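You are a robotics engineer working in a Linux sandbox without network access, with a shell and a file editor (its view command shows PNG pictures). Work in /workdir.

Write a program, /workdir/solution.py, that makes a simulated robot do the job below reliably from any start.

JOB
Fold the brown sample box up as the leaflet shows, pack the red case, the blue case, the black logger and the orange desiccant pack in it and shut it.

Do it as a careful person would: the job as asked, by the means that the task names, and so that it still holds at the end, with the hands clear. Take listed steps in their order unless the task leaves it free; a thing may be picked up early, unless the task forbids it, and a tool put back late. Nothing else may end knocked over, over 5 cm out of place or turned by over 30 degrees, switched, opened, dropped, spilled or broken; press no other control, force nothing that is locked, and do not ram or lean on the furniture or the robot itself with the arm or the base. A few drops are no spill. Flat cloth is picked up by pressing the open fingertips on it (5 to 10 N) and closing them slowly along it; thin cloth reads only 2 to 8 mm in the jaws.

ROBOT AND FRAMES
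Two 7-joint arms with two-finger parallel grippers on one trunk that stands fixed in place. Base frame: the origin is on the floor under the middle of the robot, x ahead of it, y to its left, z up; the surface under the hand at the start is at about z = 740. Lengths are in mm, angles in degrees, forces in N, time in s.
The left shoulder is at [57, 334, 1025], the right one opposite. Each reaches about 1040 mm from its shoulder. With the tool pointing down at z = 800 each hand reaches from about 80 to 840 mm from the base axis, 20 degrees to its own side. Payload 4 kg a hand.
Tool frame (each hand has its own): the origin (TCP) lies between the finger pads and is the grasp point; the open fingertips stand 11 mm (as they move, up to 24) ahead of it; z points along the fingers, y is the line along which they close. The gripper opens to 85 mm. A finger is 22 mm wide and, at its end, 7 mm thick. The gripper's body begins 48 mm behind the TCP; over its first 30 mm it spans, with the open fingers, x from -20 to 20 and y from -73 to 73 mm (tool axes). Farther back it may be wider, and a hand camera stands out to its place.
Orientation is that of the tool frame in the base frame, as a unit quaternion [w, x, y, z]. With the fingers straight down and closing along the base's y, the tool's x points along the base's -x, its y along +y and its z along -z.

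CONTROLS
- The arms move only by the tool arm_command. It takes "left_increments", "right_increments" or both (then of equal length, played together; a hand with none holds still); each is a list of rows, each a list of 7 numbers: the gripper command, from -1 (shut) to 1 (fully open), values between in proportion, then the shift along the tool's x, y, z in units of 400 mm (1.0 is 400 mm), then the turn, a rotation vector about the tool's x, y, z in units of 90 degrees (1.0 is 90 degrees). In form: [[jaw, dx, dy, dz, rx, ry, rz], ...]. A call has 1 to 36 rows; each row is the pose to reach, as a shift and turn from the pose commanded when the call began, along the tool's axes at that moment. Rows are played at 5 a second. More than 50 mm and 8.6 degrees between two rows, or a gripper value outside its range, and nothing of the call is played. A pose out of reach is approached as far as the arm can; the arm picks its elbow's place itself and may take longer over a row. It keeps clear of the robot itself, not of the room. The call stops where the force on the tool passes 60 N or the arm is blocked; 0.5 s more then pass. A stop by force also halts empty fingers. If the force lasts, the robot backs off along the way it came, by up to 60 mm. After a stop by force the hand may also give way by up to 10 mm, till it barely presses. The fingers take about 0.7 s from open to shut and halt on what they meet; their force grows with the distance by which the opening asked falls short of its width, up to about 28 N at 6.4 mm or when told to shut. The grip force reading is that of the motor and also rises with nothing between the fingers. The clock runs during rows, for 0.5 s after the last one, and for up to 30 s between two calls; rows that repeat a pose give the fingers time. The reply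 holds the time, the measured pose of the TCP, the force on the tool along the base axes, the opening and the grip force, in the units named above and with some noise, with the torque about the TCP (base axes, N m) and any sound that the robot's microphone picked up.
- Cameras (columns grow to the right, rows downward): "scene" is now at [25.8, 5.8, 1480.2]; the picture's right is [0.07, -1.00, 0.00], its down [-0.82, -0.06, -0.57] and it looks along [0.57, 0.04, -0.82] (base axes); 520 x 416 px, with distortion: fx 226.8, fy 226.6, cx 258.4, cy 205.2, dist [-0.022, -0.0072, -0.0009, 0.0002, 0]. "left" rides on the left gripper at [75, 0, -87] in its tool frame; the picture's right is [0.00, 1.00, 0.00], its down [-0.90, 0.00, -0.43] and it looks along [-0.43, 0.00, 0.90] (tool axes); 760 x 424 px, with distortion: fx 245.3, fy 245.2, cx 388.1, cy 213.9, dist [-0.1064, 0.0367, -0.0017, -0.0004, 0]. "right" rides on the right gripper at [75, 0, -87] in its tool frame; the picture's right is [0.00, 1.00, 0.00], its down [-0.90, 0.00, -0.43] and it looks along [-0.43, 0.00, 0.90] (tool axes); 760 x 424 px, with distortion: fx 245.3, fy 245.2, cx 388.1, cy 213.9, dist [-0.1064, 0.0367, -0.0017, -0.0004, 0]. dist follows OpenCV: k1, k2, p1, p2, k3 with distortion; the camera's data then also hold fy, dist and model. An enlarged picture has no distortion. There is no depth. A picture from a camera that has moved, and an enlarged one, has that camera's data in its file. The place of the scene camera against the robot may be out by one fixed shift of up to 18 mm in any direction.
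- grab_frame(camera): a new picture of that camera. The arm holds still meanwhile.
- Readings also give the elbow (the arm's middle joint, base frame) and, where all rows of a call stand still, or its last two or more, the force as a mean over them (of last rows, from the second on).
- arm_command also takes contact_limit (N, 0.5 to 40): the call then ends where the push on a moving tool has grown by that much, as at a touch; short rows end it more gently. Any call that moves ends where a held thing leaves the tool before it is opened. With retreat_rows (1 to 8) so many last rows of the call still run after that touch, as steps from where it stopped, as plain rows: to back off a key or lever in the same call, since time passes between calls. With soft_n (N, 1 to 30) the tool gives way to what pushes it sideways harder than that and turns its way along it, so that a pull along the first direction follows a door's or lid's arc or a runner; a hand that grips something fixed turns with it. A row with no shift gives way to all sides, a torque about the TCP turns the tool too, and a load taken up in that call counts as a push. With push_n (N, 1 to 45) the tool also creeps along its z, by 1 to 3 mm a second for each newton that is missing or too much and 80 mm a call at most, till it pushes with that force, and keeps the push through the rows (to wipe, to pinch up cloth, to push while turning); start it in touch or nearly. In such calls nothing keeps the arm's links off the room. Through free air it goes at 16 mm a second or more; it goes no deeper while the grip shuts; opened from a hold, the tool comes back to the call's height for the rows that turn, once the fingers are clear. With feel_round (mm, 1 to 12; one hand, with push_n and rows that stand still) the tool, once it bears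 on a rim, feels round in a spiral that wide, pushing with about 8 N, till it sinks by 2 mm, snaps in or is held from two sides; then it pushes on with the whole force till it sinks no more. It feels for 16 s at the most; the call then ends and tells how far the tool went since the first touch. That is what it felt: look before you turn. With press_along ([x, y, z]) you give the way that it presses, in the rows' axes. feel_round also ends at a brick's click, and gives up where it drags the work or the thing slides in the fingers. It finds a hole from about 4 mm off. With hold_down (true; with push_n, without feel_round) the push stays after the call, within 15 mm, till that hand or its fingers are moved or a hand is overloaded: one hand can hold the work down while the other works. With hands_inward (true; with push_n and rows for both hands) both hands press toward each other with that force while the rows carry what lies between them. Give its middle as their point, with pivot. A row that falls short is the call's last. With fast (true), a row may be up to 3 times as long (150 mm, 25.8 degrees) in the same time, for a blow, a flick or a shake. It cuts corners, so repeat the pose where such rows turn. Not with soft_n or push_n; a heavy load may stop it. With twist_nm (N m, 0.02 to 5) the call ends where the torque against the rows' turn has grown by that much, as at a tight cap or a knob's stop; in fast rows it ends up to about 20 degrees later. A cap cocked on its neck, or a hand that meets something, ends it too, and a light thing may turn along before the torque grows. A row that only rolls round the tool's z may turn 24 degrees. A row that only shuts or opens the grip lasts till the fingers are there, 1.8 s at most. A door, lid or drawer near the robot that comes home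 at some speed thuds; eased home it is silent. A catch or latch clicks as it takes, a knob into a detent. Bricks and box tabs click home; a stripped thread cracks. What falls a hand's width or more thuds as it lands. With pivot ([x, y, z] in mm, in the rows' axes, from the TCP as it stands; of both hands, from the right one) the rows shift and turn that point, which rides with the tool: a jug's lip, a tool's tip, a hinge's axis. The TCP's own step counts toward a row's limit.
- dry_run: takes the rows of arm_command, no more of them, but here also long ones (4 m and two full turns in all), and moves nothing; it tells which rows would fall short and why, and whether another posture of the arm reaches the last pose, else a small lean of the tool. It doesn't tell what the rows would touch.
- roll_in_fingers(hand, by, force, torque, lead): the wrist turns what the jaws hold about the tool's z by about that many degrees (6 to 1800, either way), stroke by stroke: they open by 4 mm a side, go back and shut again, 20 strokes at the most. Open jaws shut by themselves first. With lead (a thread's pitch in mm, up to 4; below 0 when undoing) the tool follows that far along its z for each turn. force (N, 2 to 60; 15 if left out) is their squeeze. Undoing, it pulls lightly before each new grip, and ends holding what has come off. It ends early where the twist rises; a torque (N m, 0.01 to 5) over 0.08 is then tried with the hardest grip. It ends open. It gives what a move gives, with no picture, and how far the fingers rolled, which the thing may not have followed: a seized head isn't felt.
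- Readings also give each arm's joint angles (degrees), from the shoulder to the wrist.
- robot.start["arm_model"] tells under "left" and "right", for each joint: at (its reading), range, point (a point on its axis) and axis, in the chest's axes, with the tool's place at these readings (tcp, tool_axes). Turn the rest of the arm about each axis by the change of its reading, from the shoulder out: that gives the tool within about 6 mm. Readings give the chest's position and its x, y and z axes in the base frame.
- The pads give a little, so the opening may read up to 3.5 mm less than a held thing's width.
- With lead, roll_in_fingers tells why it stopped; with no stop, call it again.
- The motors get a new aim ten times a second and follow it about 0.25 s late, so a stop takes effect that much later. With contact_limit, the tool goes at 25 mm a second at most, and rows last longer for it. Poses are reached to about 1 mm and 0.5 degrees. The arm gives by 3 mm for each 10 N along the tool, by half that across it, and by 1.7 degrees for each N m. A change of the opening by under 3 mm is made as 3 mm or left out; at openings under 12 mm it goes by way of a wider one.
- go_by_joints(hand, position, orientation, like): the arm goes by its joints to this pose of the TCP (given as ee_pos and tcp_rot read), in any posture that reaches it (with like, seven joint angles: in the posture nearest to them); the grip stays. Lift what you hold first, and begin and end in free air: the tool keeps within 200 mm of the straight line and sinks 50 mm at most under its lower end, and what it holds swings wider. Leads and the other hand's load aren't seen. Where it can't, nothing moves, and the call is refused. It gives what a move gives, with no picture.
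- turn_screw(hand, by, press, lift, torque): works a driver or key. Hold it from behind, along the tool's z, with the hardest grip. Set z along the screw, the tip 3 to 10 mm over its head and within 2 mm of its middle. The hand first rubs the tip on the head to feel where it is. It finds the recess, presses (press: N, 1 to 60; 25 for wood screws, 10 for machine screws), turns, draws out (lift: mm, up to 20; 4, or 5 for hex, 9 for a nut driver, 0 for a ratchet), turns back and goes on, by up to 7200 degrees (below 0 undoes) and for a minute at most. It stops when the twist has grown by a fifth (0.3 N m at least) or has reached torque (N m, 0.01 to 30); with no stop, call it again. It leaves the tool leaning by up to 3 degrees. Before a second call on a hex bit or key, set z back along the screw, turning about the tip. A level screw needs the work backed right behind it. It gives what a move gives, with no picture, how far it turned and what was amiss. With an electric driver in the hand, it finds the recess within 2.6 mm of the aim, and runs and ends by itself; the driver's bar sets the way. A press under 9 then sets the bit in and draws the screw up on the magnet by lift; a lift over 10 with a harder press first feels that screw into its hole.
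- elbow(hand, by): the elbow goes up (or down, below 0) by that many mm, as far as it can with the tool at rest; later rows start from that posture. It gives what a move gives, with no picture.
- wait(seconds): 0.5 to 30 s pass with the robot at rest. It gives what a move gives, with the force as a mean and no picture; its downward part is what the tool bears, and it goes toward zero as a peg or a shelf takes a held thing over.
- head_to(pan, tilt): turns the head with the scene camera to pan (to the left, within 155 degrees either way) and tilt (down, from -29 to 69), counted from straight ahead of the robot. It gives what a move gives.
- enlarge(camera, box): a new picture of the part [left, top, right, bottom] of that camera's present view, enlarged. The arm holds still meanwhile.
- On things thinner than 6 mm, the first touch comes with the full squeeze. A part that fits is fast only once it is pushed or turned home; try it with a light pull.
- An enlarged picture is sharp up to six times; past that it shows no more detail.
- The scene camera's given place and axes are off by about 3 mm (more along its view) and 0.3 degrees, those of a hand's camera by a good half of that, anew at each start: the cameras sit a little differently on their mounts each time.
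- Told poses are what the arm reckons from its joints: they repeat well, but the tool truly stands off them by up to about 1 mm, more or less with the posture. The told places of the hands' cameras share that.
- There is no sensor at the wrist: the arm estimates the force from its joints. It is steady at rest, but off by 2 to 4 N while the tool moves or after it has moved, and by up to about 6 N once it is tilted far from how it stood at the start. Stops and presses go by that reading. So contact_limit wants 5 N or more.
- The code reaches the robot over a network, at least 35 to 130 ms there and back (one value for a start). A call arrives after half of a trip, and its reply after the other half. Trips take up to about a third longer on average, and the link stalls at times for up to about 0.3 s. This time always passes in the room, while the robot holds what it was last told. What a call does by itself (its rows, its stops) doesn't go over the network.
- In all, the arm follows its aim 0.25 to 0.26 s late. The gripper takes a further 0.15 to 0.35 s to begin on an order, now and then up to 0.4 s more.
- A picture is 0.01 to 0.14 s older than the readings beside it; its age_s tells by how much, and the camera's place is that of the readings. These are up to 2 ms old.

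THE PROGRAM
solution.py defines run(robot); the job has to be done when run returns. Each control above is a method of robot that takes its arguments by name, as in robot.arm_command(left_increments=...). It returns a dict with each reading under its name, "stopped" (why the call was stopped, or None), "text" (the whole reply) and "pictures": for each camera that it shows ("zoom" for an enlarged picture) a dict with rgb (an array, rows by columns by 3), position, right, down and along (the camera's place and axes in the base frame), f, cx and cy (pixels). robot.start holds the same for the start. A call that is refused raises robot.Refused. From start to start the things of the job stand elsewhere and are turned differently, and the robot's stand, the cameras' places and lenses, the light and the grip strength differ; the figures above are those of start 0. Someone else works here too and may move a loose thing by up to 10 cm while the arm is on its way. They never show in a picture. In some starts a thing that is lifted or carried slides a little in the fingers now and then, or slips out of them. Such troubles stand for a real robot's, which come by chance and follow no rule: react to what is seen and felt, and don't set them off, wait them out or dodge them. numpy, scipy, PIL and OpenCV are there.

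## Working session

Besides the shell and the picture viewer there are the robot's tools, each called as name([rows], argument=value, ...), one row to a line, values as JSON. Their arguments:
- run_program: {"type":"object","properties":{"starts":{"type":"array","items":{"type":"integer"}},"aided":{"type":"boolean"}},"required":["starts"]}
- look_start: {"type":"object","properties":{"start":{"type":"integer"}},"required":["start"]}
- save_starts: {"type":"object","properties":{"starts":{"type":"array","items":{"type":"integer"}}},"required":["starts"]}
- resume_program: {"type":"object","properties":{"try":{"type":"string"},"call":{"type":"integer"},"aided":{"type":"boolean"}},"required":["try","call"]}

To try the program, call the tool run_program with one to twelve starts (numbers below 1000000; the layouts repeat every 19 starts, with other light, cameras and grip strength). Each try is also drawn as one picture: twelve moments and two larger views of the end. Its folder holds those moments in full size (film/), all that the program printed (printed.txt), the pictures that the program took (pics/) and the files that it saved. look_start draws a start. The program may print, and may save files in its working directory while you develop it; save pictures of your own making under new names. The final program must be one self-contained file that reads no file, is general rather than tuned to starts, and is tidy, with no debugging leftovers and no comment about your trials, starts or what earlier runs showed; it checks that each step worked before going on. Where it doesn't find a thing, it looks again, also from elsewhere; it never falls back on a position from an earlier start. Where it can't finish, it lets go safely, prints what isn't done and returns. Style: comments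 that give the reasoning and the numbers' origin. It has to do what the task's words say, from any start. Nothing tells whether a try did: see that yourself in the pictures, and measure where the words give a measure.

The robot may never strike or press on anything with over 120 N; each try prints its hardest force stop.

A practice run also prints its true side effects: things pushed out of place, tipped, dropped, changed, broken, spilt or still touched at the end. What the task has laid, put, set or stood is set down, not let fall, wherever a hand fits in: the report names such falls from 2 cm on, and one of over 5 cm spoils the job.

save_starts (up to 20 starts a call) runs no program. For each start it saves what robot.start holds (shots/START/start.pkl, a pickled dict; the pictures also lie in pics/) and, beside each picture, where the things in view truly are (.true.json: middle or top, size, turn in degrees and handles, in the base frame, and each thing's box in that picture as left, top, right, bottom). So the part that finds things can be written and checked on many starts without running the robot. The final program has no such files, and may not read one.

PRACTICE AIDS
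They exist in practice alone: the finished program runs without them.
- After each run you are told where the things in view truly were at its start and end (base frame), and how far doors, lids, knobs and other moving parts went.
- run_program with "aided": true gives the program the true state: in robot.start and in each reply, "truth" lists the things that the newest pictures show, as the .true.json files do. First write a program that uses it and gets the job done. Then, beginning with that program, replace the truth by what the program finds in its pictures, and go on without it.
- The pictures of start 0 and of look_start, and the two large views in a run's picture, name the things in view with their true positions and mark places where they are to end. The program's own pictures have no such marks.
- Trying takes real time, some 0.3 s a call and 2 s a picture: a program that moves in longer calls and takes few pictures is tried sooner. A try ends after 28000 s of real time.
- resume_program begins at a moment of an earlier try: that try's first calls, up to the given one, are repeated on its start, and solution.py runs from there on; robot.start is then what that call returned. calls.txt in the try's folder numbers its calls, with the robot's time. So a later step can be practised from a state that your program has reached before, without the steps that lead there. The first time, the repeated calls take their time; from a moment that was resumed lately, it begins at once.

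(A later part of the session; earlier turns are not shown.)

```bash
cd /workdir; cat src/d_motion.py src/e_bench.py
```

```text
# ---------------------------------------------------------------- the arms
SHOULDER = {hand: np.array([58, 334 * SIDE[hand], 1025]) for hand in HANDS}
TIP = 24.0          # shut fingertips stand this far ahead of the TCP
WRIST = 334.0       # and this far ahead of the wrist's middle
# Spins run upward from here, so that a swing never meets the end of joint 7.
LEAST_SPIN = {'left': -50, 'right': -320}


def lean(along_u, along_v, spin):
    """Tool axes: fingers down, spun about the vertical, then the wrist leant over.

    At spin 0 the jaws close along v and the camera is on the robot's side.
    """
    tilt = np.hypot(along_u, along_v)
    over = turn((-along_v, along_u, 0), tilt) if tilt > 1e-9 else np.eye(3)
    return over @ turn((0, 0, 1), spin) @ np.diag([-1., 1, -1])


def lean_of(hand, axes):
    """The inverse of lean()."""
    up = -axes[:, 2]
    over = up[:2] / (norm(up[:2]) + 1e-12) * np.degrees(np.arccos(np.clip(up[2], -1, 1)))
    upright = lean(*over, 0).T @ axes
    spin = -np.degrees(np.arctan2(upright[1, 0], upright[0, 0]))
    return np.r_[over, (spin - LEAST_SPIN[hand]) % 360 + LEAST_SPIN[hand]]


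def swing(hand, start, end):
    """Poses from one to another that spin the way round which the wrist allows."""
    a, b = lean_of(hand, start[:3, :3]), lean_of(hand, end[:3, :3])
    shares = np.linspace(0, 1, int(np.abs(b - a).max() / 30) + 2)[1:]
    return [frame(start[:3, 3] + (end - start)[:3, 3] * s, lean(*(a + (b - a) * s))) for s in shares]


def tip_ahead(opening):
    """How far the fingertips stand ahead of the TCP; they swing on 57.5 mm links."""
    return TIP - 57.5 * (.995 - np.sqrt(1 - ((opening / 2 - 5.8) / 57.5) ** 2))


def raised(pose, height):
    """The pose, lifted if need be to this height of the TCP over the table."""
    return frame((*pose[:2, 3], max(pose[2, 3], TABLE_Z + height)), pose[:3, :3])


class Arms:
    """Plays paths of TCP poses, given in the base frame."""

    def __init__(self, robot):
        self.robot, self.state = robot, robot.start
        self.aim = {hand: self.pose(hand) for hand in HANDS}
        self.jaws = {hand: self.opening(hand) for hand in HANDS}

    def call(self, control, **arguments):
        try:
            reply = getattr(self.robot, control)(**arguments)
        except self.robot.Refused as refusal:
            raise Failed(f'{control} was refused: {refusal}') from None
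        if 'left_ee_pos' in reply:
            self.state = reply
        return reply

    def pose(self, hand):
        w, x, y, z = self.state[hand + '_tcp_rot']
        return frame(self.state[hand + '_ee_pos'], Rotation.from_quat([x, y, z, w]).as_matrix())

    def opening(self, hand):
        return self.state[hand + '_opening']

    def force(self, hand):
        return np.array(self.state[hand + '_wrist_force'])

    def wait(self, seconds):
        self.call('wait', seconds=seconds)

    def rows(self, hand, path, step):
        """The path cut into rows of at most `step` mm and 8 degrees."""
        rows = []
        for a, b in zip([self.aim[hand]] + path, path):
            twist = Rotation.from_matrix(a[:3, :3].T @ b[:3, :3]).as_rotvec()
            n = int(np.ceil(max(norm((b - a)[:3, 3]) / step, np.degrees(norm(twist)) / 8, 1) - 1e-6))
            rows += [frame(a[:3, 3] + (b - a)[:3, 3] * s, a[:3, :3] @ cv2.Rodrigues(twist * s)[0])
                     for s in np.linspace(0, 1, n + 1)[1:]]
        return rows

    def increments(self, hand, rows):
        """As many of the rows as one call takes, in the form that it takes them."""
        grip = float(np.clip(self.jaws[hand] / 42.5 - 1, -1, 1))
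        increments = []
        for row in rows[:36]:
            change = inv(self.aim[hand]) @ row
            twist = Rotation.from_matrix(change[:3, :3]).as_rotvec(degrees=True)
            if norm(twist) > 165:        # beyond half a turn a rotation vector flips
                break
            increments.append([grip, *(change[:3, 3] / 400).tolist(), *(twist / 90).tolist()])
        return increments

    def play(self, rows, **options):
        """One call, with rows for one hand or both.  Tells why it stopped, or None."""
        increments = {hand: self.increments(hand, rows[hand]) for hand in rows}
        reply = self.call('arm_command', **{hand + '_increments': increments[hand] for hand in rows}, **options)
        for hand in rows:
            self.aim[hand] = rows[hand][len(increments[hand]) - 1]
            if f'{hand} hand out of reach' in reply['text']:
                self.aim[hand] = self.pose(hand)
                reply['stopped'] = reply['stopped'] or 'out of reach'
            elif "on the row's line" in reply['text']:        # a touch; these are all made straight down
                self.aim[hand] = frame((0, 0, (self.pose(hand) - self.aim[hand])[2, 3])) @ self.aim[hand]
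        if 'commanded pose is now the measured' in reply['text']:
            # This takes the push off a hand that stood still, too: it is given back at once.
            idle = {hand: [self.aim[hand]] * 2 for hand in HANDS
                    if hand not in rows and norm((self.aim[hand] - self.pose(hand))[:3, 3]) > 3}
            self.aim = {hand: self.pose(hand) for hand in HANDS}
            if idle and 'passed its limit' not in str(reply['stopped']):
                self.play(idle)
        return reply['stopped']

    def move(self, hand, path, step=45, jaws=None, **options):
        """Moves one hand along a path.  With a contact_limit, tells whether it met something."""
        path = [path] if isinstance(path, np.ndarray) else list(path)
        if jaws is not None:
            self.jaws[hand] = jaws
        while path:
            path = self.rows(hand, path, step)
            n = len(self.increments(hand, path))
            played, path = path[:n], path[n:]
            stopped = self.play({hand: played}, **options)
            gaps = [norm((row - self.aim[hand])[:3, 3]) for row in played]
            if stopped and 'left the tool' in stopped:
                # Card coming free of the fingers also ends a call; go on from the nearest row.
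                path = played[int(np.argmin(gaps)):] + path
            elif stopped and 'contact_limit' in options:
                return True
            elif stopped:
                raise Failed(f'the {hand} hand was stopped: {stopped}')
            elif not path and gaps[-1] > 12:
                raise Failed(f'the {hand} hand cannot reach its aim')
        return False

    def settle(self, hand):
        """In free air, makes up for the arm's sag and for the rounding of the readings."""
        aim = self.aim[hand]
        for _ in range(2):       # a stretched arm is still creeping when it is first read
            miss = (self.pose(hand) - aim)[:3, 3]
            if 1.2 < norm(miss) < 15 and norm(self.force(hand)) < 6:
                self.aim[hand] = frame(miss) @ aim
                self.move(hand, aim)

    def grip(self, hand, jaws):
        self.move(hand, [self.aim[hand]] * 3, jaws=jaws)

    def rise(self, hand, height):
        """Straight up, to at least this height of the TCP over the table."""
        clear = raised(self.aim[hand], max(height, self.pose(hand)[2, 3] - TABLE_Z))
        try:
            if clear[2, 3] > self.aim[hand][2, 3] + 1:
                self.move(hand, clear)
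        except Failed:
            if self.pose(hand)[2, 3] < TABLE_Z + 100:       # above the walls, a stretched arm may fall short
                raise

    def by_joints(self, hand, pose, like):
        x, y, z, w = Rotation.from_matrix(pose[:3, :3]).as_quat().tolist()
        self.call('go_by_joints', hand=hand, position=pose[:3, 3].tolist(),
                  orientation=[w, x, y, z], like=like)
        self.aim[hand] = self.pose(hand)


# ---------------------------------------------------------------- work at the table
# With their hands here, the arms hide nothing of the work from the scene camera.
CLEAR = {'left': (400, 340, 1050), 'right': (360, -500, 1050)}


class Bench:
    """The robot at its table: looking for the box, moving about it, holding and sliding it."""

    def __init__(self, robot):
        self.arms = Arms(robot)
        self.box = Box()
        self.cameras = {'scene': Camera(12, .3), 'left': Camera(1.7, .17), 'right': Camera(1.7, .17)}
        self.overview = None        # the scene camera's whole picture
        self.room = None            # for each cell of GRID, mm to the nearest obstacle
        self.table_edge = None      # x of the table's near edge
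        self.work = None            # what the box was last slid into place for
        self.holder = None          # (hand, v) of the fingertip that pins the box down
        self.idle_force = None      # what that hand read just before it touched
        self.softness = None        # and how far it gave way, in mm for each N

    # Poses and readings in the box frame.

    def tip(self, point, axes, at=(0, 0, TIP)):
        """The TCP pose that puts the tool's point `at` on `point`."""
        return self.box.frame() @ frame(point, axes) @ frame(-np.array(at, float))

    def tip_now(self, hand, at=(0, 0, TIP)):
        return carry(inv(self.box.frame()) @ self.arms.pose(hand), at)

    def force(self, hand):
        return self.arms.force(hand) @ self.box.frame()[:3, :3]

    def touch(self, point, normal, axes):
        """The pose in which the rim of the shut fingertips meets a surface at `point`."""
        normal = np.array(normal, float)
        return self.tip(point + normal * (np.abs(normal @ axes[:, :2]) @ (10, 6)), axes)

    # Looking.

    def view(self, camera):
        return View(self.arms.call('grab_frame', camera=camera)['pictures'][camera], self.cameras[camera])

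    def zoom(self, points, margin):
        """An enlarged scene picture of these points."""
        pixels, depth = self.overview.project(points)
        margin = margin * self.overview.focal[0] / depth.mean()
        size = self.overview.shape[::-1]
        low = np.clip(pixels.min(0) - margin, 0, np.subtract(size, 40))
        high = np.clip(pixels.max(0) + margin, low + 40, size)
        reply = self.arms.call('enlarge', camera='scene', box=[int(v) for v in (*low, *high)])
        return View(reply['pictures']['zoom'], self.cameras['scene'])

    def zoom_box(self):
        return self.zoom(np.concatenate(list(self.box.solids().values())), 45)

    def look(self, hands=HANDS, **expected):
        """Measures the box's place, and the creases named (name=expected angle) afresh."""
        box = self.box
        expected = {name.replace('_', ' '): angle for name, angle in expected.items()}
        box.values.update(expected)
        before = dict(box.values)
        views = [self.zoom_box()] + [self.view(hand) for hand in hands]
        for lost in range(3):
            if lost:
                # Someone has moved the box, or the arms hide it: search the whole table.
                if lost == 2:
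                    self.clear_view()
                    views = views[:1]
                box.values.update(before)
                search_box(self.view('scene'), box, range(-45, 46, 5) if lost == 1 else range(-180, 180, 5))
                views[0] = self.zoom_box()
            if read_box(views, box, expected):
                return
        raise Failed('the box cannot be made out')

    def clear_view(self):
        """The joint angles put the elbows up and leave joint 7 room for every later spin."""
        self.let_go()
        self.arms.by_joints('left', frame(CLEAR['left'], lean(0, 0, 270)), [0, 5, 0, 100, 0, 75, -90])
        self.arms.by_joints('right', frame(CLEAR['right'], lean(0, 0, -270)), [-30, 5, 0, 100, 0, 75, -60])

    def survey(self):
        """Finds the blank, learns the cameras' errors from it and maps the free table."""
        self.clear_view()
        box = self.box
        for pan in (-8, -30, 15):
            self.arms.call('head_to', pan=pan, tilt=60)
            self.overview = self.view('scene')
            box['x'], box['y'] = 460, -120
            if search_box(self.overview, box, range(-180, 180, 5)) > 90000:     # the blank has 125000 mm2
                break
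        else:
            raise Failed('the blank is not to be seen')
        for _ in range(3):
            if self.calibrate():
                break
            self.clear_view()
            search_box(self.view('scene'), box, range(-45, 46, 5))
        else:
            raise Failed("the blank's outline does not fit the pictures")
        self.map_table()

    def calibrate(self):
        """Each hand pictures its end of the blank twice, half a turn apart, so its errors cancel."""
        views = [self.zoom_box()]
        middle = carry(self.box.frame(), (0, -65, 0))
        for spin in (90, 270):
            for hand in HANDS:
                place = (max(middle[0], 420), middle[1] + SIDE[hand] * 160, TABLE_Z + 250)
                self.go(hand, frame(place, lean(0, SIDE[hand] * 8, SIDE[hand] * spin)), 0)
            views += [self.view(hand) for hand in HANDS]
        return fit_box(views, self.box, cameras=self.cameras.values(), reach=30)

    def map_table(self):
        """Distances to the leaflet, the goods' board and all else that is neither table nor blank."""
        view = self.overview
        table = from_above(view, view.table) > .5
        free = np.uint8(table | (from_above(view, view.card) > .5))
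        ahead = (GRID[0, :, 1] > -420) & (GRID[0, :, 1] < 20)
        first = np.argmax(cv2.erode(np.uint8(table), np.ones((3, 3)))[:, ahead], 0)
        edge = int(np.percentile(first, 20))       # the blank may hide much of the edge
        self.table_edge = GRID[edge, 0, 0]
        free[:edge + 3] = 1
        free = cv2.morphologyEx(free, cv2.MORPH_CLOSE, np.ones((3, 3)))
        parts = cv2.connectedComponents(free, connectivity=4)[1]
        self.room = cv2.distanceTransform(np.uint8(parts == parts[0, 0]), cv2.DIST_L2, 5) * CELL

    def room_at(self, x, y):
        row, col = (np.clip(np.int32(np.round((c - start) / CELL)), 0, n - 1)
                    for c, start, n in zip((x, y), GRID[0, 0], GRID.shape))
        return self.room[row, col]

    # Moving about.

    def go(self, hand, pose, jaws=None, height=110, via=None):
        """Up, across and down to a pose; `via` is a v along which to pass the other hand."""
        self.arms.rise(hand, height)
        ends = [self.arms.aim[hand], raised(pose, height)]
        if via is not None:
            across = self.box.frame()[:3, 1]
            ends = [frame(m[:3, 3] + across * (via - carry(inv(self.box.frame()), m[:3, 3])[1]), m[:3, :3])
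                    for m in ends]
        self.arms.move(hand, [ends[0], *swing(hand, *ends), raised(pose, height), pose], jaws=jaws)
        if norm(self.arms.force(hand)) > 14:
            raise Failed(f'the {hand} hand has met something')
        self.arms.settle(hand)

    def park(self, hand, v=230, height=130):
        """Out of the other hand's way, with the camera on the box."""
        self.go(hand, self.tip((0, SIDE[hand] * v, 190), lean(0, SIDE[hand] * 35, SIDE[hand] * 270)),
                height=height)

    def press(self, hand, pose, newtons):
        """From 15 mm above `pose`, down until the hand presses that hard (the arm gives 1 to 3 N/mm)."""
        self.arms.move(hand, frame((0, 0, 15)) @ pose)
        self.idle_force = self.force(hand)
        depth = newtons / 3 - 5
        for _ in range(5):
            self.arms.move(hand, frame((0, 0, -depth)) @ pose, 6)
            felt = (self.force(hand) - self.idle_force)[2]
            self.softness = np.clip((self.arms.pose(hand) - self.arms.aim[hand])[2, 3] / max(felt, 3), .25, 1)
            if felt > newtons - 3:
                return
            depth += np.clip((newtons - felt) * self.softness, 2, 16)
        raise Failed('the fingertip finds nothing to press on')

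    def hold(self, hand, v, tilt=20, height=110):
        """Pins the card at (0, v) with one fingertip, leaning away from the other hand.

        27 N at a friction of 0.33 on the table and 0.8 on the pad outlast a 14 N push.
        """
        axes = lean(0, SIDE[hand] * tilt, SIDE[hand] * 270)
        if self.holder and self.holder[0] == OTHER[hand]:
            self.park(OTHER[hand])
            self.holder = None
        for _ in range(4):
            if self.holder == (hand, v) and norm(self.tip_now(hand)[:2] - (0, v)) < 14:
                return
            self.holder = None
            self.go(hand, self.tip((0, v, 70), axes), 0, height)
            self.look([hand])
            if norm(self.tip_now(hand)[:2] - (0, v)) < 14:
                self.press(hand, self.tip((0, v, 0), axes), 27)
                self.holder = hand, v
                self.look([hand])
        raise Failed('the box will not stay under the finger')

    def brace(self, against):
        """The holding finger leans 5 N into the push to come, so that it does not give way."""
        hand = self.holder[0]
        for _ in range(3):
            miss = np.r_[5 * np.array(against), -27] + self.force(hand) - self.idle_force
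            if np.abs(miss).max() < 2.5:
                break
            shift = self.box.frame()[:3, :3] @ (miss * self.softness * (1, 1, .7)).clip(-10, 10)
            self.arms.move(hand, frame(shift) @ self.arms.aim[hand], 4)

    def let_go(self):
        for hand in HANDS:
            if self.arms.opening(hand) > self.arms.jaws[hand] + 1.5:        # it holds something
                self.arms.grip(hand, min(85, self.arms.opening(hand) + 12))
            self.arms.rise(hand, 230)
        self.holder = None

    def awkwardness(self, work, x, y, yaw=0):
        """How ill a place of the box suits some work; 0 is easy, and up to about 3 will do.

        The arms work well with the wrist 285 to 700 mm from the shoulder and 160 mm or more
        ahead of the trunk; the spots that the work sweeps need free table; and the base must
        lie on the table with 15 mm to spare.
        """
        def over(excess, unit):
            return (np.maximum(excess, 0) / unit) ** 2

        hand_poses, spots = work
        axes = turn((0, 0, 1), yaw)
        cost = over(self.table_edge + 107 - x, 4) + over(420 - x, 50) + over(abs(wrap(yaw)) - 2, 2)
        for hand, point, tilt in hand_poses:
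            wrist = axes @ (point - WRIST * lean(*tilt, 0)[:, 2]) + (0, 0, TABLE_Z)
            dx, dy, dz = wrist - SHOULDER[hand]
            span = np.sqrt((x + dx) ** 2 + (y + dy) ** 2 + dz ** 2)
            cost = cost + over(285 - span, 10) + over(span - 700, 6)
            cost = cost + over(160 - x - wrist[0], 6) * (np.abs(y + wrist[1]) < 334)
        for u, v in spots:
            room = self.room_at(*(np.add(at, step) for at, step in zip((x, y), axes @ (u, v, 0))))
            cost = cost + over(14 - room, 5) + 30 * (room == 0)
        return cost

    def best_place(self, work):
        x, y = np.meshgrid(np.arange(300., 540, 4), np.arange(-330., -70, 4))
        cost = self.awkwardness(work, x, y)
        # Smoothing keeps the choice off the brink, as a slide ends some mm from its aim.
        best = np.argmin(cv2.blur(cost, (5, 5)) + np.hypot(x - self.box['x'], y - self.box['y']) / 100)
        return x.flat[best], y.flat[best], cost.flat[best]

    def slide(self, work):
        """Slides the box to where the work is easiest, under one fingertip of each hand.

        A pad grips the card little better than the card does the table.  So the fingers stand
        as far apart as they can, to have leverage, and go a fifth farther than the box should.
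        """
        box, self.work = self.box, work
        x, y, least = self.best_place(work)
        places = {'left': (0, 158 if box['front wall'] < 15 else 30, 0), 'right': (0, -300, 0)}
        axes = {hand: lean(0, SIDE[hand] * 18, SIDE[hand] * 270) for hand in HANDS}

        def finger(hand, at, z=0):
            return frame(carry(at, places[hand]) + (0, 0, z), axes[hand]) @ frame((0, 0, -TIP))

        for slack in (1, 1, 1.5, 2, 3, 5, 8):
            start = np.array([box['x'], box['y'], wrap(box['yaw'])])
            if self.awkwardness(work, *start) < least + slack:
                return
            if self.holder:
                self.arms.rise(self.holder[0], 110)
                self.holder = None
            for hand in reversed(HANDS):
                self.go(hand, finger(hand, box.frame(), 70), 0)
            self.look()
            if any(norm(self.tip_now(hand)[:2] - places[hand][:2]) > 14 for hand in HANDS):
                continue
            for hand in HANDS:
                self.press(hand, finger(hand, box.frame()), 12)
            start = np.array([box['x'], box['y'], wrap(box['yaw'])])
            way = (x, y, 0) - start
            depths = {hand: (self.arms.aim[hand] - finger(hand, box.frame()))[2, 3] for hand in HANDS}
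            route = np.linspace(start, start + way * 1.2, min(36, int(norm(way * (1, 1, 4)) / 6) + 3))
            self.arms.play({hand: [finger(hand, flat_frame(*p), depths[hand]) for p in route] for hand in HANDS})
            # The arms have given way by some mm under the drag: make that up.
            lag = {hand: (self.arms.aim[hand] - self.arms.pose(hand))[:2, 3] for hand in HANDS}
            self.arms.play({hand: [frame((*lag[hand].clip(-6, 6), 0)) @ self.arms.aim[hand]] * 2 for hand in HANDS})
            box['x'], box['y'], box['yaw'] = x, y, 0
            for hand in HANDS:
                self.arms.rise(hand, 130)
            self.look()
        raise Failed('the box cannot be slid into reach')
```

```bash
cd /workdir; cat src/f_fold.py
```

```text
class Crease:
    """One hand working at one crease of the box.

    Places are given as x (outward from the crease), z (up) and t (along it).  `slant` leans
    the wrist along the crease, to keep it in reach or clear of the other hand.
    """

    def __init__(self, bench, hand, point, out, spin, length, slant=0):
        self.bench, self.arms, self.hand = bench, bench.arms, hand
        self.point, self.out = np.r_[point, 0.], np.r_[out, 0.]
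        self.along = np.abs(self.out[[1, 0, 2]])
        self.spin, self.length, self.slant = spin, length, slant

    def move(self, path, step=6, **options):
        self.arms.move(self.hand, path, step, **options)

    def finger(self, x, z, tilt=10, t=0, slant=None, jaws=0):
        """The pose that puts the edge of the fingertip which faces the crease at (x, z, t)."""
        slant = self.slant if slant is None else slant
        axes = lean(*(self.out * tilt + self.along * slant)[:2], self.spin)
        at = (0, -(7 + jaws / 2) * np.sign(axes[:, 1] @ self.out), tip_ahead(jaws) if jaws else TIP)
        return self.bench.tip(self.point + self.out * x + self.along * t + (0, 0, z), axes, at)

    def pinch(self, angle, radius, tilt, gap, out=0):
        """The pose for jaws on a raised lip, `gap` mm from its crease, when the panels between
        that crease (`radius` mm out) and this one stand at `angle`."""
        x = radius * cos(angle) + gap * sin(tilt) + out
        z = CARD / 2 + radius * sin(angle) + gap * cos(tilt)
        return self.bench.tip(self.point + self.out * x + (0, 0, z), lean(*self.out[:2] * tilt, self.spin))

    def take(self, radius, jaws, gap):
        """Grips a lip that stands 15 to 35 degrees up from a flat panel.

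        Sliding in from outside, 3 mm over the table, the lower finger lifts it to lie between the pads.
        """
        low = 6 + .28 * jaws
        self.move([self.pinch(0, radius, 30, 60, 30), self.pinch(0, radius, 30, low, 34)], 10, jaws=jaws)
        self.move([self.pinch(0, radius, 30, low, 14), self.pinch(0, radius, 30, gap + 2)])
        self.move([self.pinch(0, radius, 30, gap)] * 3, jaws=0)
        self.check_grip()

    def check_grip(self):
        if not 1.5 < self.arms.opening(self.hand) < 7:
            raise Failed('the jaws do not have the card')

    def crack(self, top=55, via=None):
        """Gets a flat panel off the table; tells whether the pad kept hold of it.

        No finger fits under 3 mm of card, so the outer finger's pad, leaning back 14 degrees,
        presses 14 N on the cut edge and rides up on an arc, taking the edge along by friction.
        """
        bench, hand, length = self.bench, self.hand, self.length
        axes = lean(*self.along[:2] * self.slant, 0) @ lean(0, 0, 0).T @ lean(*self.out[:2] * 14, self.spin)
        at = (0, 11 * np.sign(axes[:, 1] @ self.out), tip_ahead(22))

        def pad(x, z):
            return bench.tip(self.point + self.out * x + (0, 0, z + ground), axes, at)

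        def pad_now():
            p = bench.tip_now(hand, at) - self.point
            return p @ self.out, p[2] - ground

        # Only 1.3 mm of the pad overlap the edge, so the table's height is felt, not trusted.
        ground = 1.7 + 7 * abs(sin(self.slant))
        bench.go(hand, pad(length + 8, 10), 22, via=via)
        idle, sag = bench.force(hand) @ self.out, pad_now()[1] - 10
        self.move(pad(length + 7, -3.5 - sag), 4)
        ground += max(pad_now()[1], -1) - sag
        squeeze = 3
        for i in range(6):
            self.move(pad(length - squeeze, -1.8 + .5 * min(i, 2)), 2)
            felt = bench.force(hand) @ self.out - idle
            if felt > 13 or i == 5:
                break
            give = pad_now()[0] - length + squeeze
            squeeze += np.clip((14.5 - felt) * max(give, 1) / max(felt, 3), 1.5, 6)
        edge = pad_now()[0]
        if felt > 8:
            # The aim stays as far inside the edge's arc as the arm gave way under the push.
            radius = 2 * length - squeeze - edge - .5
            self.move([pad(edge - length + radius * cos(a), radius * sin(a) - 1.2)
                       for a in np.linspace(0, top, 11)[1:]], 2)
            felt = bench.force(hand) @ self.out - idle
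            self.arms.wait(5)
        x, z = pad_now()
        self.move([pad(x + 6, z + 6), pad(length + 14, max(z, 25) + 12)])
        return felt > 5

    def lift(self, start=20):
        """The shut fingertips go under the raised edge and stand the panel up."""
        length = self.length
        self.move([self.finger(length + 14, length)] * 3, 10, jaws=0)
        self.move([self.finger(length + 8, length * sin(start) - 7)]
                  + [self.finger(length * cos(a) - 4, length * sin(a) - 7) for a in np.linspace(start, 90, 12)])

    def overfold(self, peak, t=0, slant=None, deeper=0):
        """Card springs back to about 0.6 of the angle at which it was held for 8 s."""
        slant = self.slant if slant is None else slant
        radius = self.length - 6

        def pose(angle, down=0):
            share = min(1, (angle - 85) / 15)
            return self.finger(radius * cos(angle) + .15 * down, CARD / 2 + radius * sin(angle) - down,
                               t=t * share, slant=self.slant + (slant - self.slant) * share)

        self.move([pose(a) for a in np.linspace(min(95, peak), peak, 10)])
        if deeper:
            self.move(pose(peak, deeper), 3)
        self.arms.wait(8)
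        self.move([pose(a) for a in np.linspace(peak, min(100, peak), 5)]
                  + [self.finger(25, radius + 3, t=t, slant=slant),
                     self.finger(30, self.length + 20, t=t, slant=slant)], 8)


# What each stage asks of the box's place: its most awkward hand poses (hand, fingertip, lean
# of the wrist) and the spots that card, fingers or grippers sweep.
TRAY_POSES = [('left', (0, 10, 0), (0, 20)), ('left', (155, 108, 90), (15, 15)),
              ('left', (0, 70, 110), (0, 0)), ('right', (-132, -105, 13), (0, -40))]
BLANK_SPOTS = [(140, 130), (140, 0), (140, -130), (127, -261), (70, -322), (-70, -322), (86, 186), (-86, 186)]
FIRST_WORK = TRAY_POSES + [('left', (-137, -5, 10), (-14, 15))], BLANK_SPOTS
TRAY_WORK = TRAY_POSES, BLANK_SPOTS + [(184, 30), (184, -30), (172, 130), (172, -130), (0, 222)]
LID_WORK = ([('left', (0, -225, 90), (0, 20)), ('left', (37, -31, 80), (0, 0)),
             ('right', (-135, -215, 0), (-14, -42))],
            [(172, -185), (172, -245), (0, -360), (93, 90), (0, 90), (-93, 90)])


class Folder(Bench):
    """The leaflet's steps."""

    def until(self, what, done, action, tries=4, will_do=None, creases=()):
        """Repeats an action until a measurement says that it has worked.

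        `will_do` is a milder test, for when the tries have run out; `creases` are those that a
        broken-off action may have left at any angle.
        """
        for _ in range(tries):
            if done():
                return
            try:
                action()
            except Failed as trouble:
                print(f'{what}: {trouble}')
                self.recover(creases)
        if not (done() or will_do and will_do()):
            raise Failed(f'{what} did not work')

    def bend(self, crease, angle, action, also=(), least=None, tries=4):
        """Works at a crease until it is seen to rest beyond `angle`, or in the end beyond `least`."""
        self.until(f'folding the {crease}', lambda: self.box[crease] > angle, action, tries,
                   lambda: self.box[crease] > (least or angle), [crease, *also])

    def recover(self, creases=()):
        self.let_go()
        if self.room is not None:       # the box has been found
            self.park('right', height=230)
            self.level_tray()
            self.park('left', height=230)
            self.look(**{name: self.box[name] for name in creases})
            if self.work and self.box['back wall'] + self.box['flap'] < 15:     # it can still be slid
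                self.slide(self.work)

    def measure(self, name, expected):
        self.look(**{name: expected})

    def fold_side(self, end):
        name, hand = f'{END[end]} side', 'left' if end < 0 else 'right'
        sign = SIDE[hand]
        # Near the robot the wrist also leans left, away from the right shoulder.
        crease = Crease(self, hand, (91.5 * end, -5 * sign), (end, 0), 270 * sign, 48.5, 15 * (end < 0))

        def fold():
            self.hold(OTHER[hand], -10 * sign)
            self.brace((end, 0))
            if self.box[name] < 15:
                raised_up = crease.crack(via=150 * sign)
                self.measure(name, 24 * raised_up)
            if self.box[name] >= 15:
                crease.lift()
                crease.overfold(146, 50 * sign, 15 * sign if end < 0 else 10 * sign, deeper=10)
                # At 146 degrees the ears meet the blank and are bent back a little.
                self.look(**{name: 87, f'{END[end]} front ear': -15, f'{END[end]} back ear': -15})

        self.bend(name, 76, fold, least=70)

    def fold_ear(self, end, way):
        """A fingertip sweeps the ear about its upright crease, to 148 degrees so that it rests at 86."""
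        name = f'{END[end]} {"front" if way > 0 else "back"} ear'
        hand = 'left' if way > 0 else 'right'
        tilt = 15 if end > 0 else 30 if way > 0 else 40     # near the robot, lean clear of the shoulder

        def pose(angle, gap=0, z=13 if tilt > 30 else 9):
            out = np.array([-end * sin(angle), way * cos(angle), 0])
            face = np.array([end * cos(angle), way * sin(angle), 0])
            off = CARD / 2 + np.abs(face[:2]) @ (7, 10) + gap
            axes = lean(15 * (face[0] if end > 0 else max(face[0], 0)), way * tilt, 270 * way)
            return self.tip((93 * end, 78.3 * way, z) + out * (44 if way > 0 else 40) + face * off, axes)

        def fold():
            self.hold(*(('right', -35, 36) if way > 0 else ('left', 10)))
            start = min(-22, self.box[name])
            self.go(hand, pose(start, 12), 0, via=150 * way)
            self.arms.move(hand, [pose(a) for a in np.linspace(start, 148, 13)], 6)
            self.arms.wait(8)
            self.arms.move(hand, [pose(a) for a in np.linspace(148, 70, 5)] + [pose(70, 5, 75)], 8)
            self.measure(name, 86)

        self.bend(name, 60, fold)

    def raise_front(self):
        self.bend('front wall', 25, self.pull_front_up, ['inner wall'])

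    def lock_front(self):
        # Unless its tabs are in, the wall springs back to about 50 degrees.
        self.bend('front wall', 78, self.roll_front_in, ['wall top', 'inner wall'])

    def raise_back(self):
        self.bend('back wall', 15, self.pull_back_up, ['flap'])

    def is_shut(self):
        return self.box['back wall'] > 78 and self.box['lid'] > 83

    def shut(self):
        self.until('shutting the lid', self.is_shut, self.tuck_lid_in, 3, creases=['back wall', 'lid', 'flap'])

    def pull_front_up(self):
        """The left hand takes the inner wall and with it stands the front wall up."""
        self.hold('right', -35, 36)
        self.brace((0, 1))
        lip = Crease(self, 'left', (0, 133), (0, 1), 0, 50.3)
        wall = Crease(self, 'left', (0, 81.5), (0, 1), 0, 48)
        if self.box['inner wall'] + self.box['wall top'] < 15:
            raised_up = lip.crack(62)
            self.measure('inner wall', 24 * raised_up)
        if self.box['inner wall'] + self.box['wall top'] < 15:
            return
        wall.take(55, 40, 22)
        wall.move([wall.pinch(a, 55, 30 - a / 3, 22) for a in np.linspace(0, 90, 16)[1:]])
        self.arms.wait(6)
        wall.move([wall.pinch(a, 55, 25, 22) for a in (75, 60)])
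        self.arms.grip('left', 30)
        wall.move([wall.pinch(60, 55, 25, 72), wall.pinch(60, 55, 10, 72, 50)], 10)
        self.look(front_wall=50, wall_top=0, inner_wall=10)

    def roll_front_in(self):
        """Rolls the inner wall over the ears and presses its tabs into their slots."""
        self.hold('right', -35, 36)
        wall = Crease(self, 'left', (0, 81.5), (0, 1), 0, 48)

        def on_wall(angle, radius, jaws, gap=0):
            """The outer pad flat on the wall's outside, its tip `radius` mm from the crease."""
            off = 2 + gap
            point = 0, 81.5 + radius * cos(angle) + off * sin(angle), radius * sin(angle) - off * cos(angle)
            return self.tip(point, lean(0, 90 - angle, 0), (0, jaws / 2, tip_ahead(jaws)))

        if self.box['wall top'] + self.box['inner wall'] < 55:
            # With the jaws 46 mm open the inner finger rolls the lip over the wall's top, 53 mm up,
            # and the outer finger comes down outside the wall and keeps it upright.
            self.go('left', wall.finger(75, 62, jaws=46), 46)
            wall.move([wall.finger(88 * cos(a), 88 * sin(a), jaws=46) for a in np.linspace(50, 90, 6)])
            wall.move([wall.finger(38 * cos(a), 53 + 38 * sin(a), max(0, (180 - a) / 9), jaws=46)
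                       for a in np.linspace(95, 200, 22)], 5)
        else:
            # The lip is curled over already.  The jaws come down along the leaning wall, the inner
            # finger on to the lip, and stand the wall up between them.
            start = self.box['front wall']
            self.go('left', on_wall(start, 100, 38, 6), 38)
            wall.move([on_wall(start, 42, 38, 6), *(on_wall(a, 42, 38) for a in np.linspace(start, 90, 7))])
        try:
            # Going down, the jaws close on both walls and bring the inner one upright.
            for jaws, z in ((38, 38), (33, 31), (28, 25), (22, 20), (15, 17), (7, 15)):
                wall.move(on_wall(90, z, jaws), 3, jaws=jaws)
            if self.arms.opening('left') > 32:       # they normally come to 17 mm
                raise Failed('the inner wall does not go down')
            self.press_tabs_in()
        finally:
            # Unless its tabs are in, the wall springs open and would wedge itself between the jaws.
            wall.move([self.tip((0, 78, 15), lean(0, 0, 0))] * 4, jaws=85)
        self.park('left')
        self.look(front_wall=90, wall_top=92, inner_wall=88)

    def press_tabs_in(self):
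        """While the left jaws squeeze both walls together, the right hand presses on their top."""
        self.holder = None
        axes, back = lean(22, -28, -270), lean(0, -36, -270)
        self.arms.move('right', [self.tip((0, -35, 30), back), self.tip((0, -35, 80), back),
                                 self.tip((65, 0, 80), axes), self.tip((65, 78, 75), axes)])
        self.look(['right'], front_wall=90, wall_top=52, inner_wall=120)
        self.press('right', self.tip((65, 78, 52), axes), 44)       # the tabs click at 20 to 35 N
        self.arms.grip('left', 24)          # rid of the pads' friction, they go right home
        self.arms.move('right', self.tip((65, 78, 75), axes), 5)
        self.park('right')

    def pull_back_up(self):
        """The right hand takes the flap and with it creases the back wall; then the lid is laid flat."""
        lip = Crease(self, 'right', (0, -282.5), (0, -1), -180, 39.5)
        wall = Crease(self, 'right', (0, -81.5), (0, -1), -180, 48.5)
        self.park('right', 380)
        self.hold('left', -225, height=130)
        self.brace((0, -1))
        if self.box['flap'] < 15:
            raised_up = lip.crack(via=-380)
            self.measure('flap', 24 * raised_up)
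        if self.box['flap'] < 15:
            return
        wall.take(201, 32, 19)
        self.box['flap'] = 60
        self.hold('left', 10, 22)
        wall.check_grip()
        arc = [wall.pinch(a, 201, 30 - a / 3, 19) for a in np.linspace(0, 90, 16)]
        wall.move(arc[1:], 15)
        self.arms.wait(6)
        # Held flat again, a crease would lose its set.  So the tray is let go and tips up
        # by 32 degrees while the lid is laid down for its own creases.
        self.holder = None
        axes = lean(0, 22, 270)
        self.arms.move('left', [self.tip((0, 10, 90), axes), self.tip((0, 120, 220), axes)], 20)
        wall.move(arc[-2::-1], 15)
        self.box.lid_down, self.box['back wall'] = True, 32
        self.hold('left', -210, height=220)
        self.arms.grip('right', 26)
        wall.move(wall.pinch(0, 201, 30, 60, 10), 10)
        self.look(back_wall=32, flap=32)

    def lid_arc(self):
        """The left fingertip's way from the pinned lid up to where it is clear of the free one."""
        return [self.tip((0, -81.5 - 128 * cos(a), 10 + 128 * sin(a)), lean(0, 20, 270)) for a in range(0, 61, 15)]

    def hold_lid(self):
        """Pins the lid down again, if a mishap has let it up."""
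        if not self.box.lid_down:
            self.park('right', 380)
            self.go('left', self.lid_arc()[-1], 0, 220)
            self.arms.move('left', self.lid_arc()[::-1], 10)
            self.press('left', self.tip((0, -210, 0), lean(0, 20, 270)), 27)
            self.holder, self.box.lid_down = ('left', -210), True
            self.look(back_wall=32)

    def fold_flap(self):
        """The flap is folded to only 55 degrees: its spring against the inner wall keeps the lid shut."""
        crease = Crease(self, 'right', (0, -282.5), (0, -1), -180, 39.5)

        def fold():
            self.hold_lid()
            crease.lift(30)
            crease.overfold(96)
            self.measure('flap', 55)

        self.bend('flap', 43, fold, least=35)

    def fold_wing(self, end):
        name = f'{END[end]} wing'
        # The near wing lies by the right shoulder, so the wrist has to lean far out.
        crease = Crease(self, 'right', (87.5 * end, -215), (end, 0), -270, 39, -42 * (end < 0))

        def fold():
            self.hold_lid()
            self.brace((end, 0))
            if self.box[name] < 12:
                raised_up = crease.crack(via=-350)
                self.measure(name, 22 * raised_up)
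            if self.box[name] >= 12:
                crease.lift()
                crease.overfold(157 if end > 0 else 150, -25, -20 if end > 0 else None)
                self.measure(name, 94)

        # Under 88 degrees a wing would land on the side wall; the pictures may read it 7 too low.
        self.bend(name, 86, fold, least=78, tries=3)

    def level_tray(self):
        """Lid and tray nearly balance, so the tray may stay tipped up with nothing holding the lid.

        A fingertip sweeps through where its front wall would then be, 50 mm over a level one.
        """
        if self.box.lid_down:
            self.go('left', self.tip((0, -20, 100), lean(0, 20, 270)), 0)
            self.arms.move('left', self.tip((0, 70, 100), lean(0, 20, 270)), 8)
        self.holder, self.box.lid_down = None, False

    def release_lid(self):
        """The left hand lets the lid rise slowly, so that the tray settles and does not jump."""
        self.park('right', 380)
        if self.box.lid_down:
            self.arms.move('left', self.lid_arc(), 10)
        self.level_tray()
        self.park('left')
        self.look(back_wall=31)

    def tuck_lid_in(self):
        """Raises the back wall, swings the lid over and tucks the flap in behind the front wall."""
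        move, up = self.arms.move, (0, 0, 1)
        left, right = lean(0, 25, 270), lean(0, -35, -270)

        def under_lid(angle, radius):
            point = (-15, -81.5 - radius * cos(angle), CARD / 2 + radius * sin(angle))
            return self.touch(point, (0, -sin(angle), -cos(angle)), right)

        def on_lid(angle):
            normal = np.array([0, -cos(angle), sin(angle)])
            point = (-15, -81.5 + 80 * sin(angle), 50 + 80 * cos(angle)) + normal * CARD / 2
            return self.touch(point, normal, right)

        def on_flap(lid, flap, gap=0):
            """The fingertip's edge on the flap's outside, 21 mm from its crease."""
            both = lid + flap
            point = np.array([15, -81.5 + 152.5 * sin(lid) + 21 * sin(both), 50 + 152.5 * cos(lid) + 21 * cos(both)])
            point += (CARD / 2 + gap) * np.array([0, -cos(both), sin(both)])
            return self.tip(point, lean(0, 15, 270), (-10, 0, TIP))

        def behind(gap):
            return self.touch((-15, -83 - gap, 40), (0, -1, 0), right)

        # The left hand steadies the box on the front wall's top, outside the flap's way.
        self.go('left', self.touch((45, 86, 62), up, left), 0)
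        self.look(['left'])
        move('left', [self.touch((45, 86, z), up, left) for z in (62, 40)], 4)
        self.go('right', self.tip((-15, -330, 14), right), 0, 220)
        move('right', [self.tip((-15, -275, 12), right), *(under_lid(a, 185) for a in np.linspace(10, 85, 10)),
                       under_lid(85, 130), under_lid(93, 130)], 15)
        self.arms.wait(8)
        move('right', [on_lid(a) for a in np.linspace(5, 50, 10)], 8)
        move('left', [self.tip((45, 100, 70), left), self.tip((45, 125, 150), left)], 20)
        move('right', [on_lid(55), on_lid(60)], 8)
        self.look(back_wall=90, lid=57)
        # The left finger takes the lid over by its flap; the right one becomes a stop behind the box.
        move('left', [on_flap(50, 60, 25), on_flap(60, 60, 5), on_flap(62, 62)], 10)
        move('right', [on_lid(45), self.tip((-15, -115, 100), right), behind(20)], 15)
        self.look(back_wall=90, lid=61, flap=62)
        move('right', behind(0), 8)
        # Bent to 106 degrees, the flap's edge clears the inner wall on its way down.
        move('left', [on_flap(*a) for a in ((63, 75), (64, 90), (65, 106), (72, 106), (77, 105), (80, 103))], 4)
        # Let go now, the lid might ride up again.  So the left finger, still at the flap, pins the
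        # box by its front wall, which frees the right one to come on top of the lid.
        move('left', frame((0, 0, -6)) @ on_flap(80, 103), 3)
        move('right', [behind(15), self.tip((-15, -105, 85), right), on_lid(62)], 15)
        move('right', [on_lid(70), on_lid(79)], 5)
        move('left', [on_flap(80, 103), on_flap(80, 103, 20), frame((0, 0, 50)) @ on_flap(80, 103, 30)], 6)
        move('right', [on_lid(85), on_lid(91)], 3)
        self.arms.wait(8)
        move('right', on_lid(70), 5)
        for hand in HANDS:
            self.park(hand)
        self.look(back_wall=88, lid=92, flap=85)
        if not self.is_shut():
            self.look(back_wall=50, lid=40, flap=58)        # where it springs back to
```

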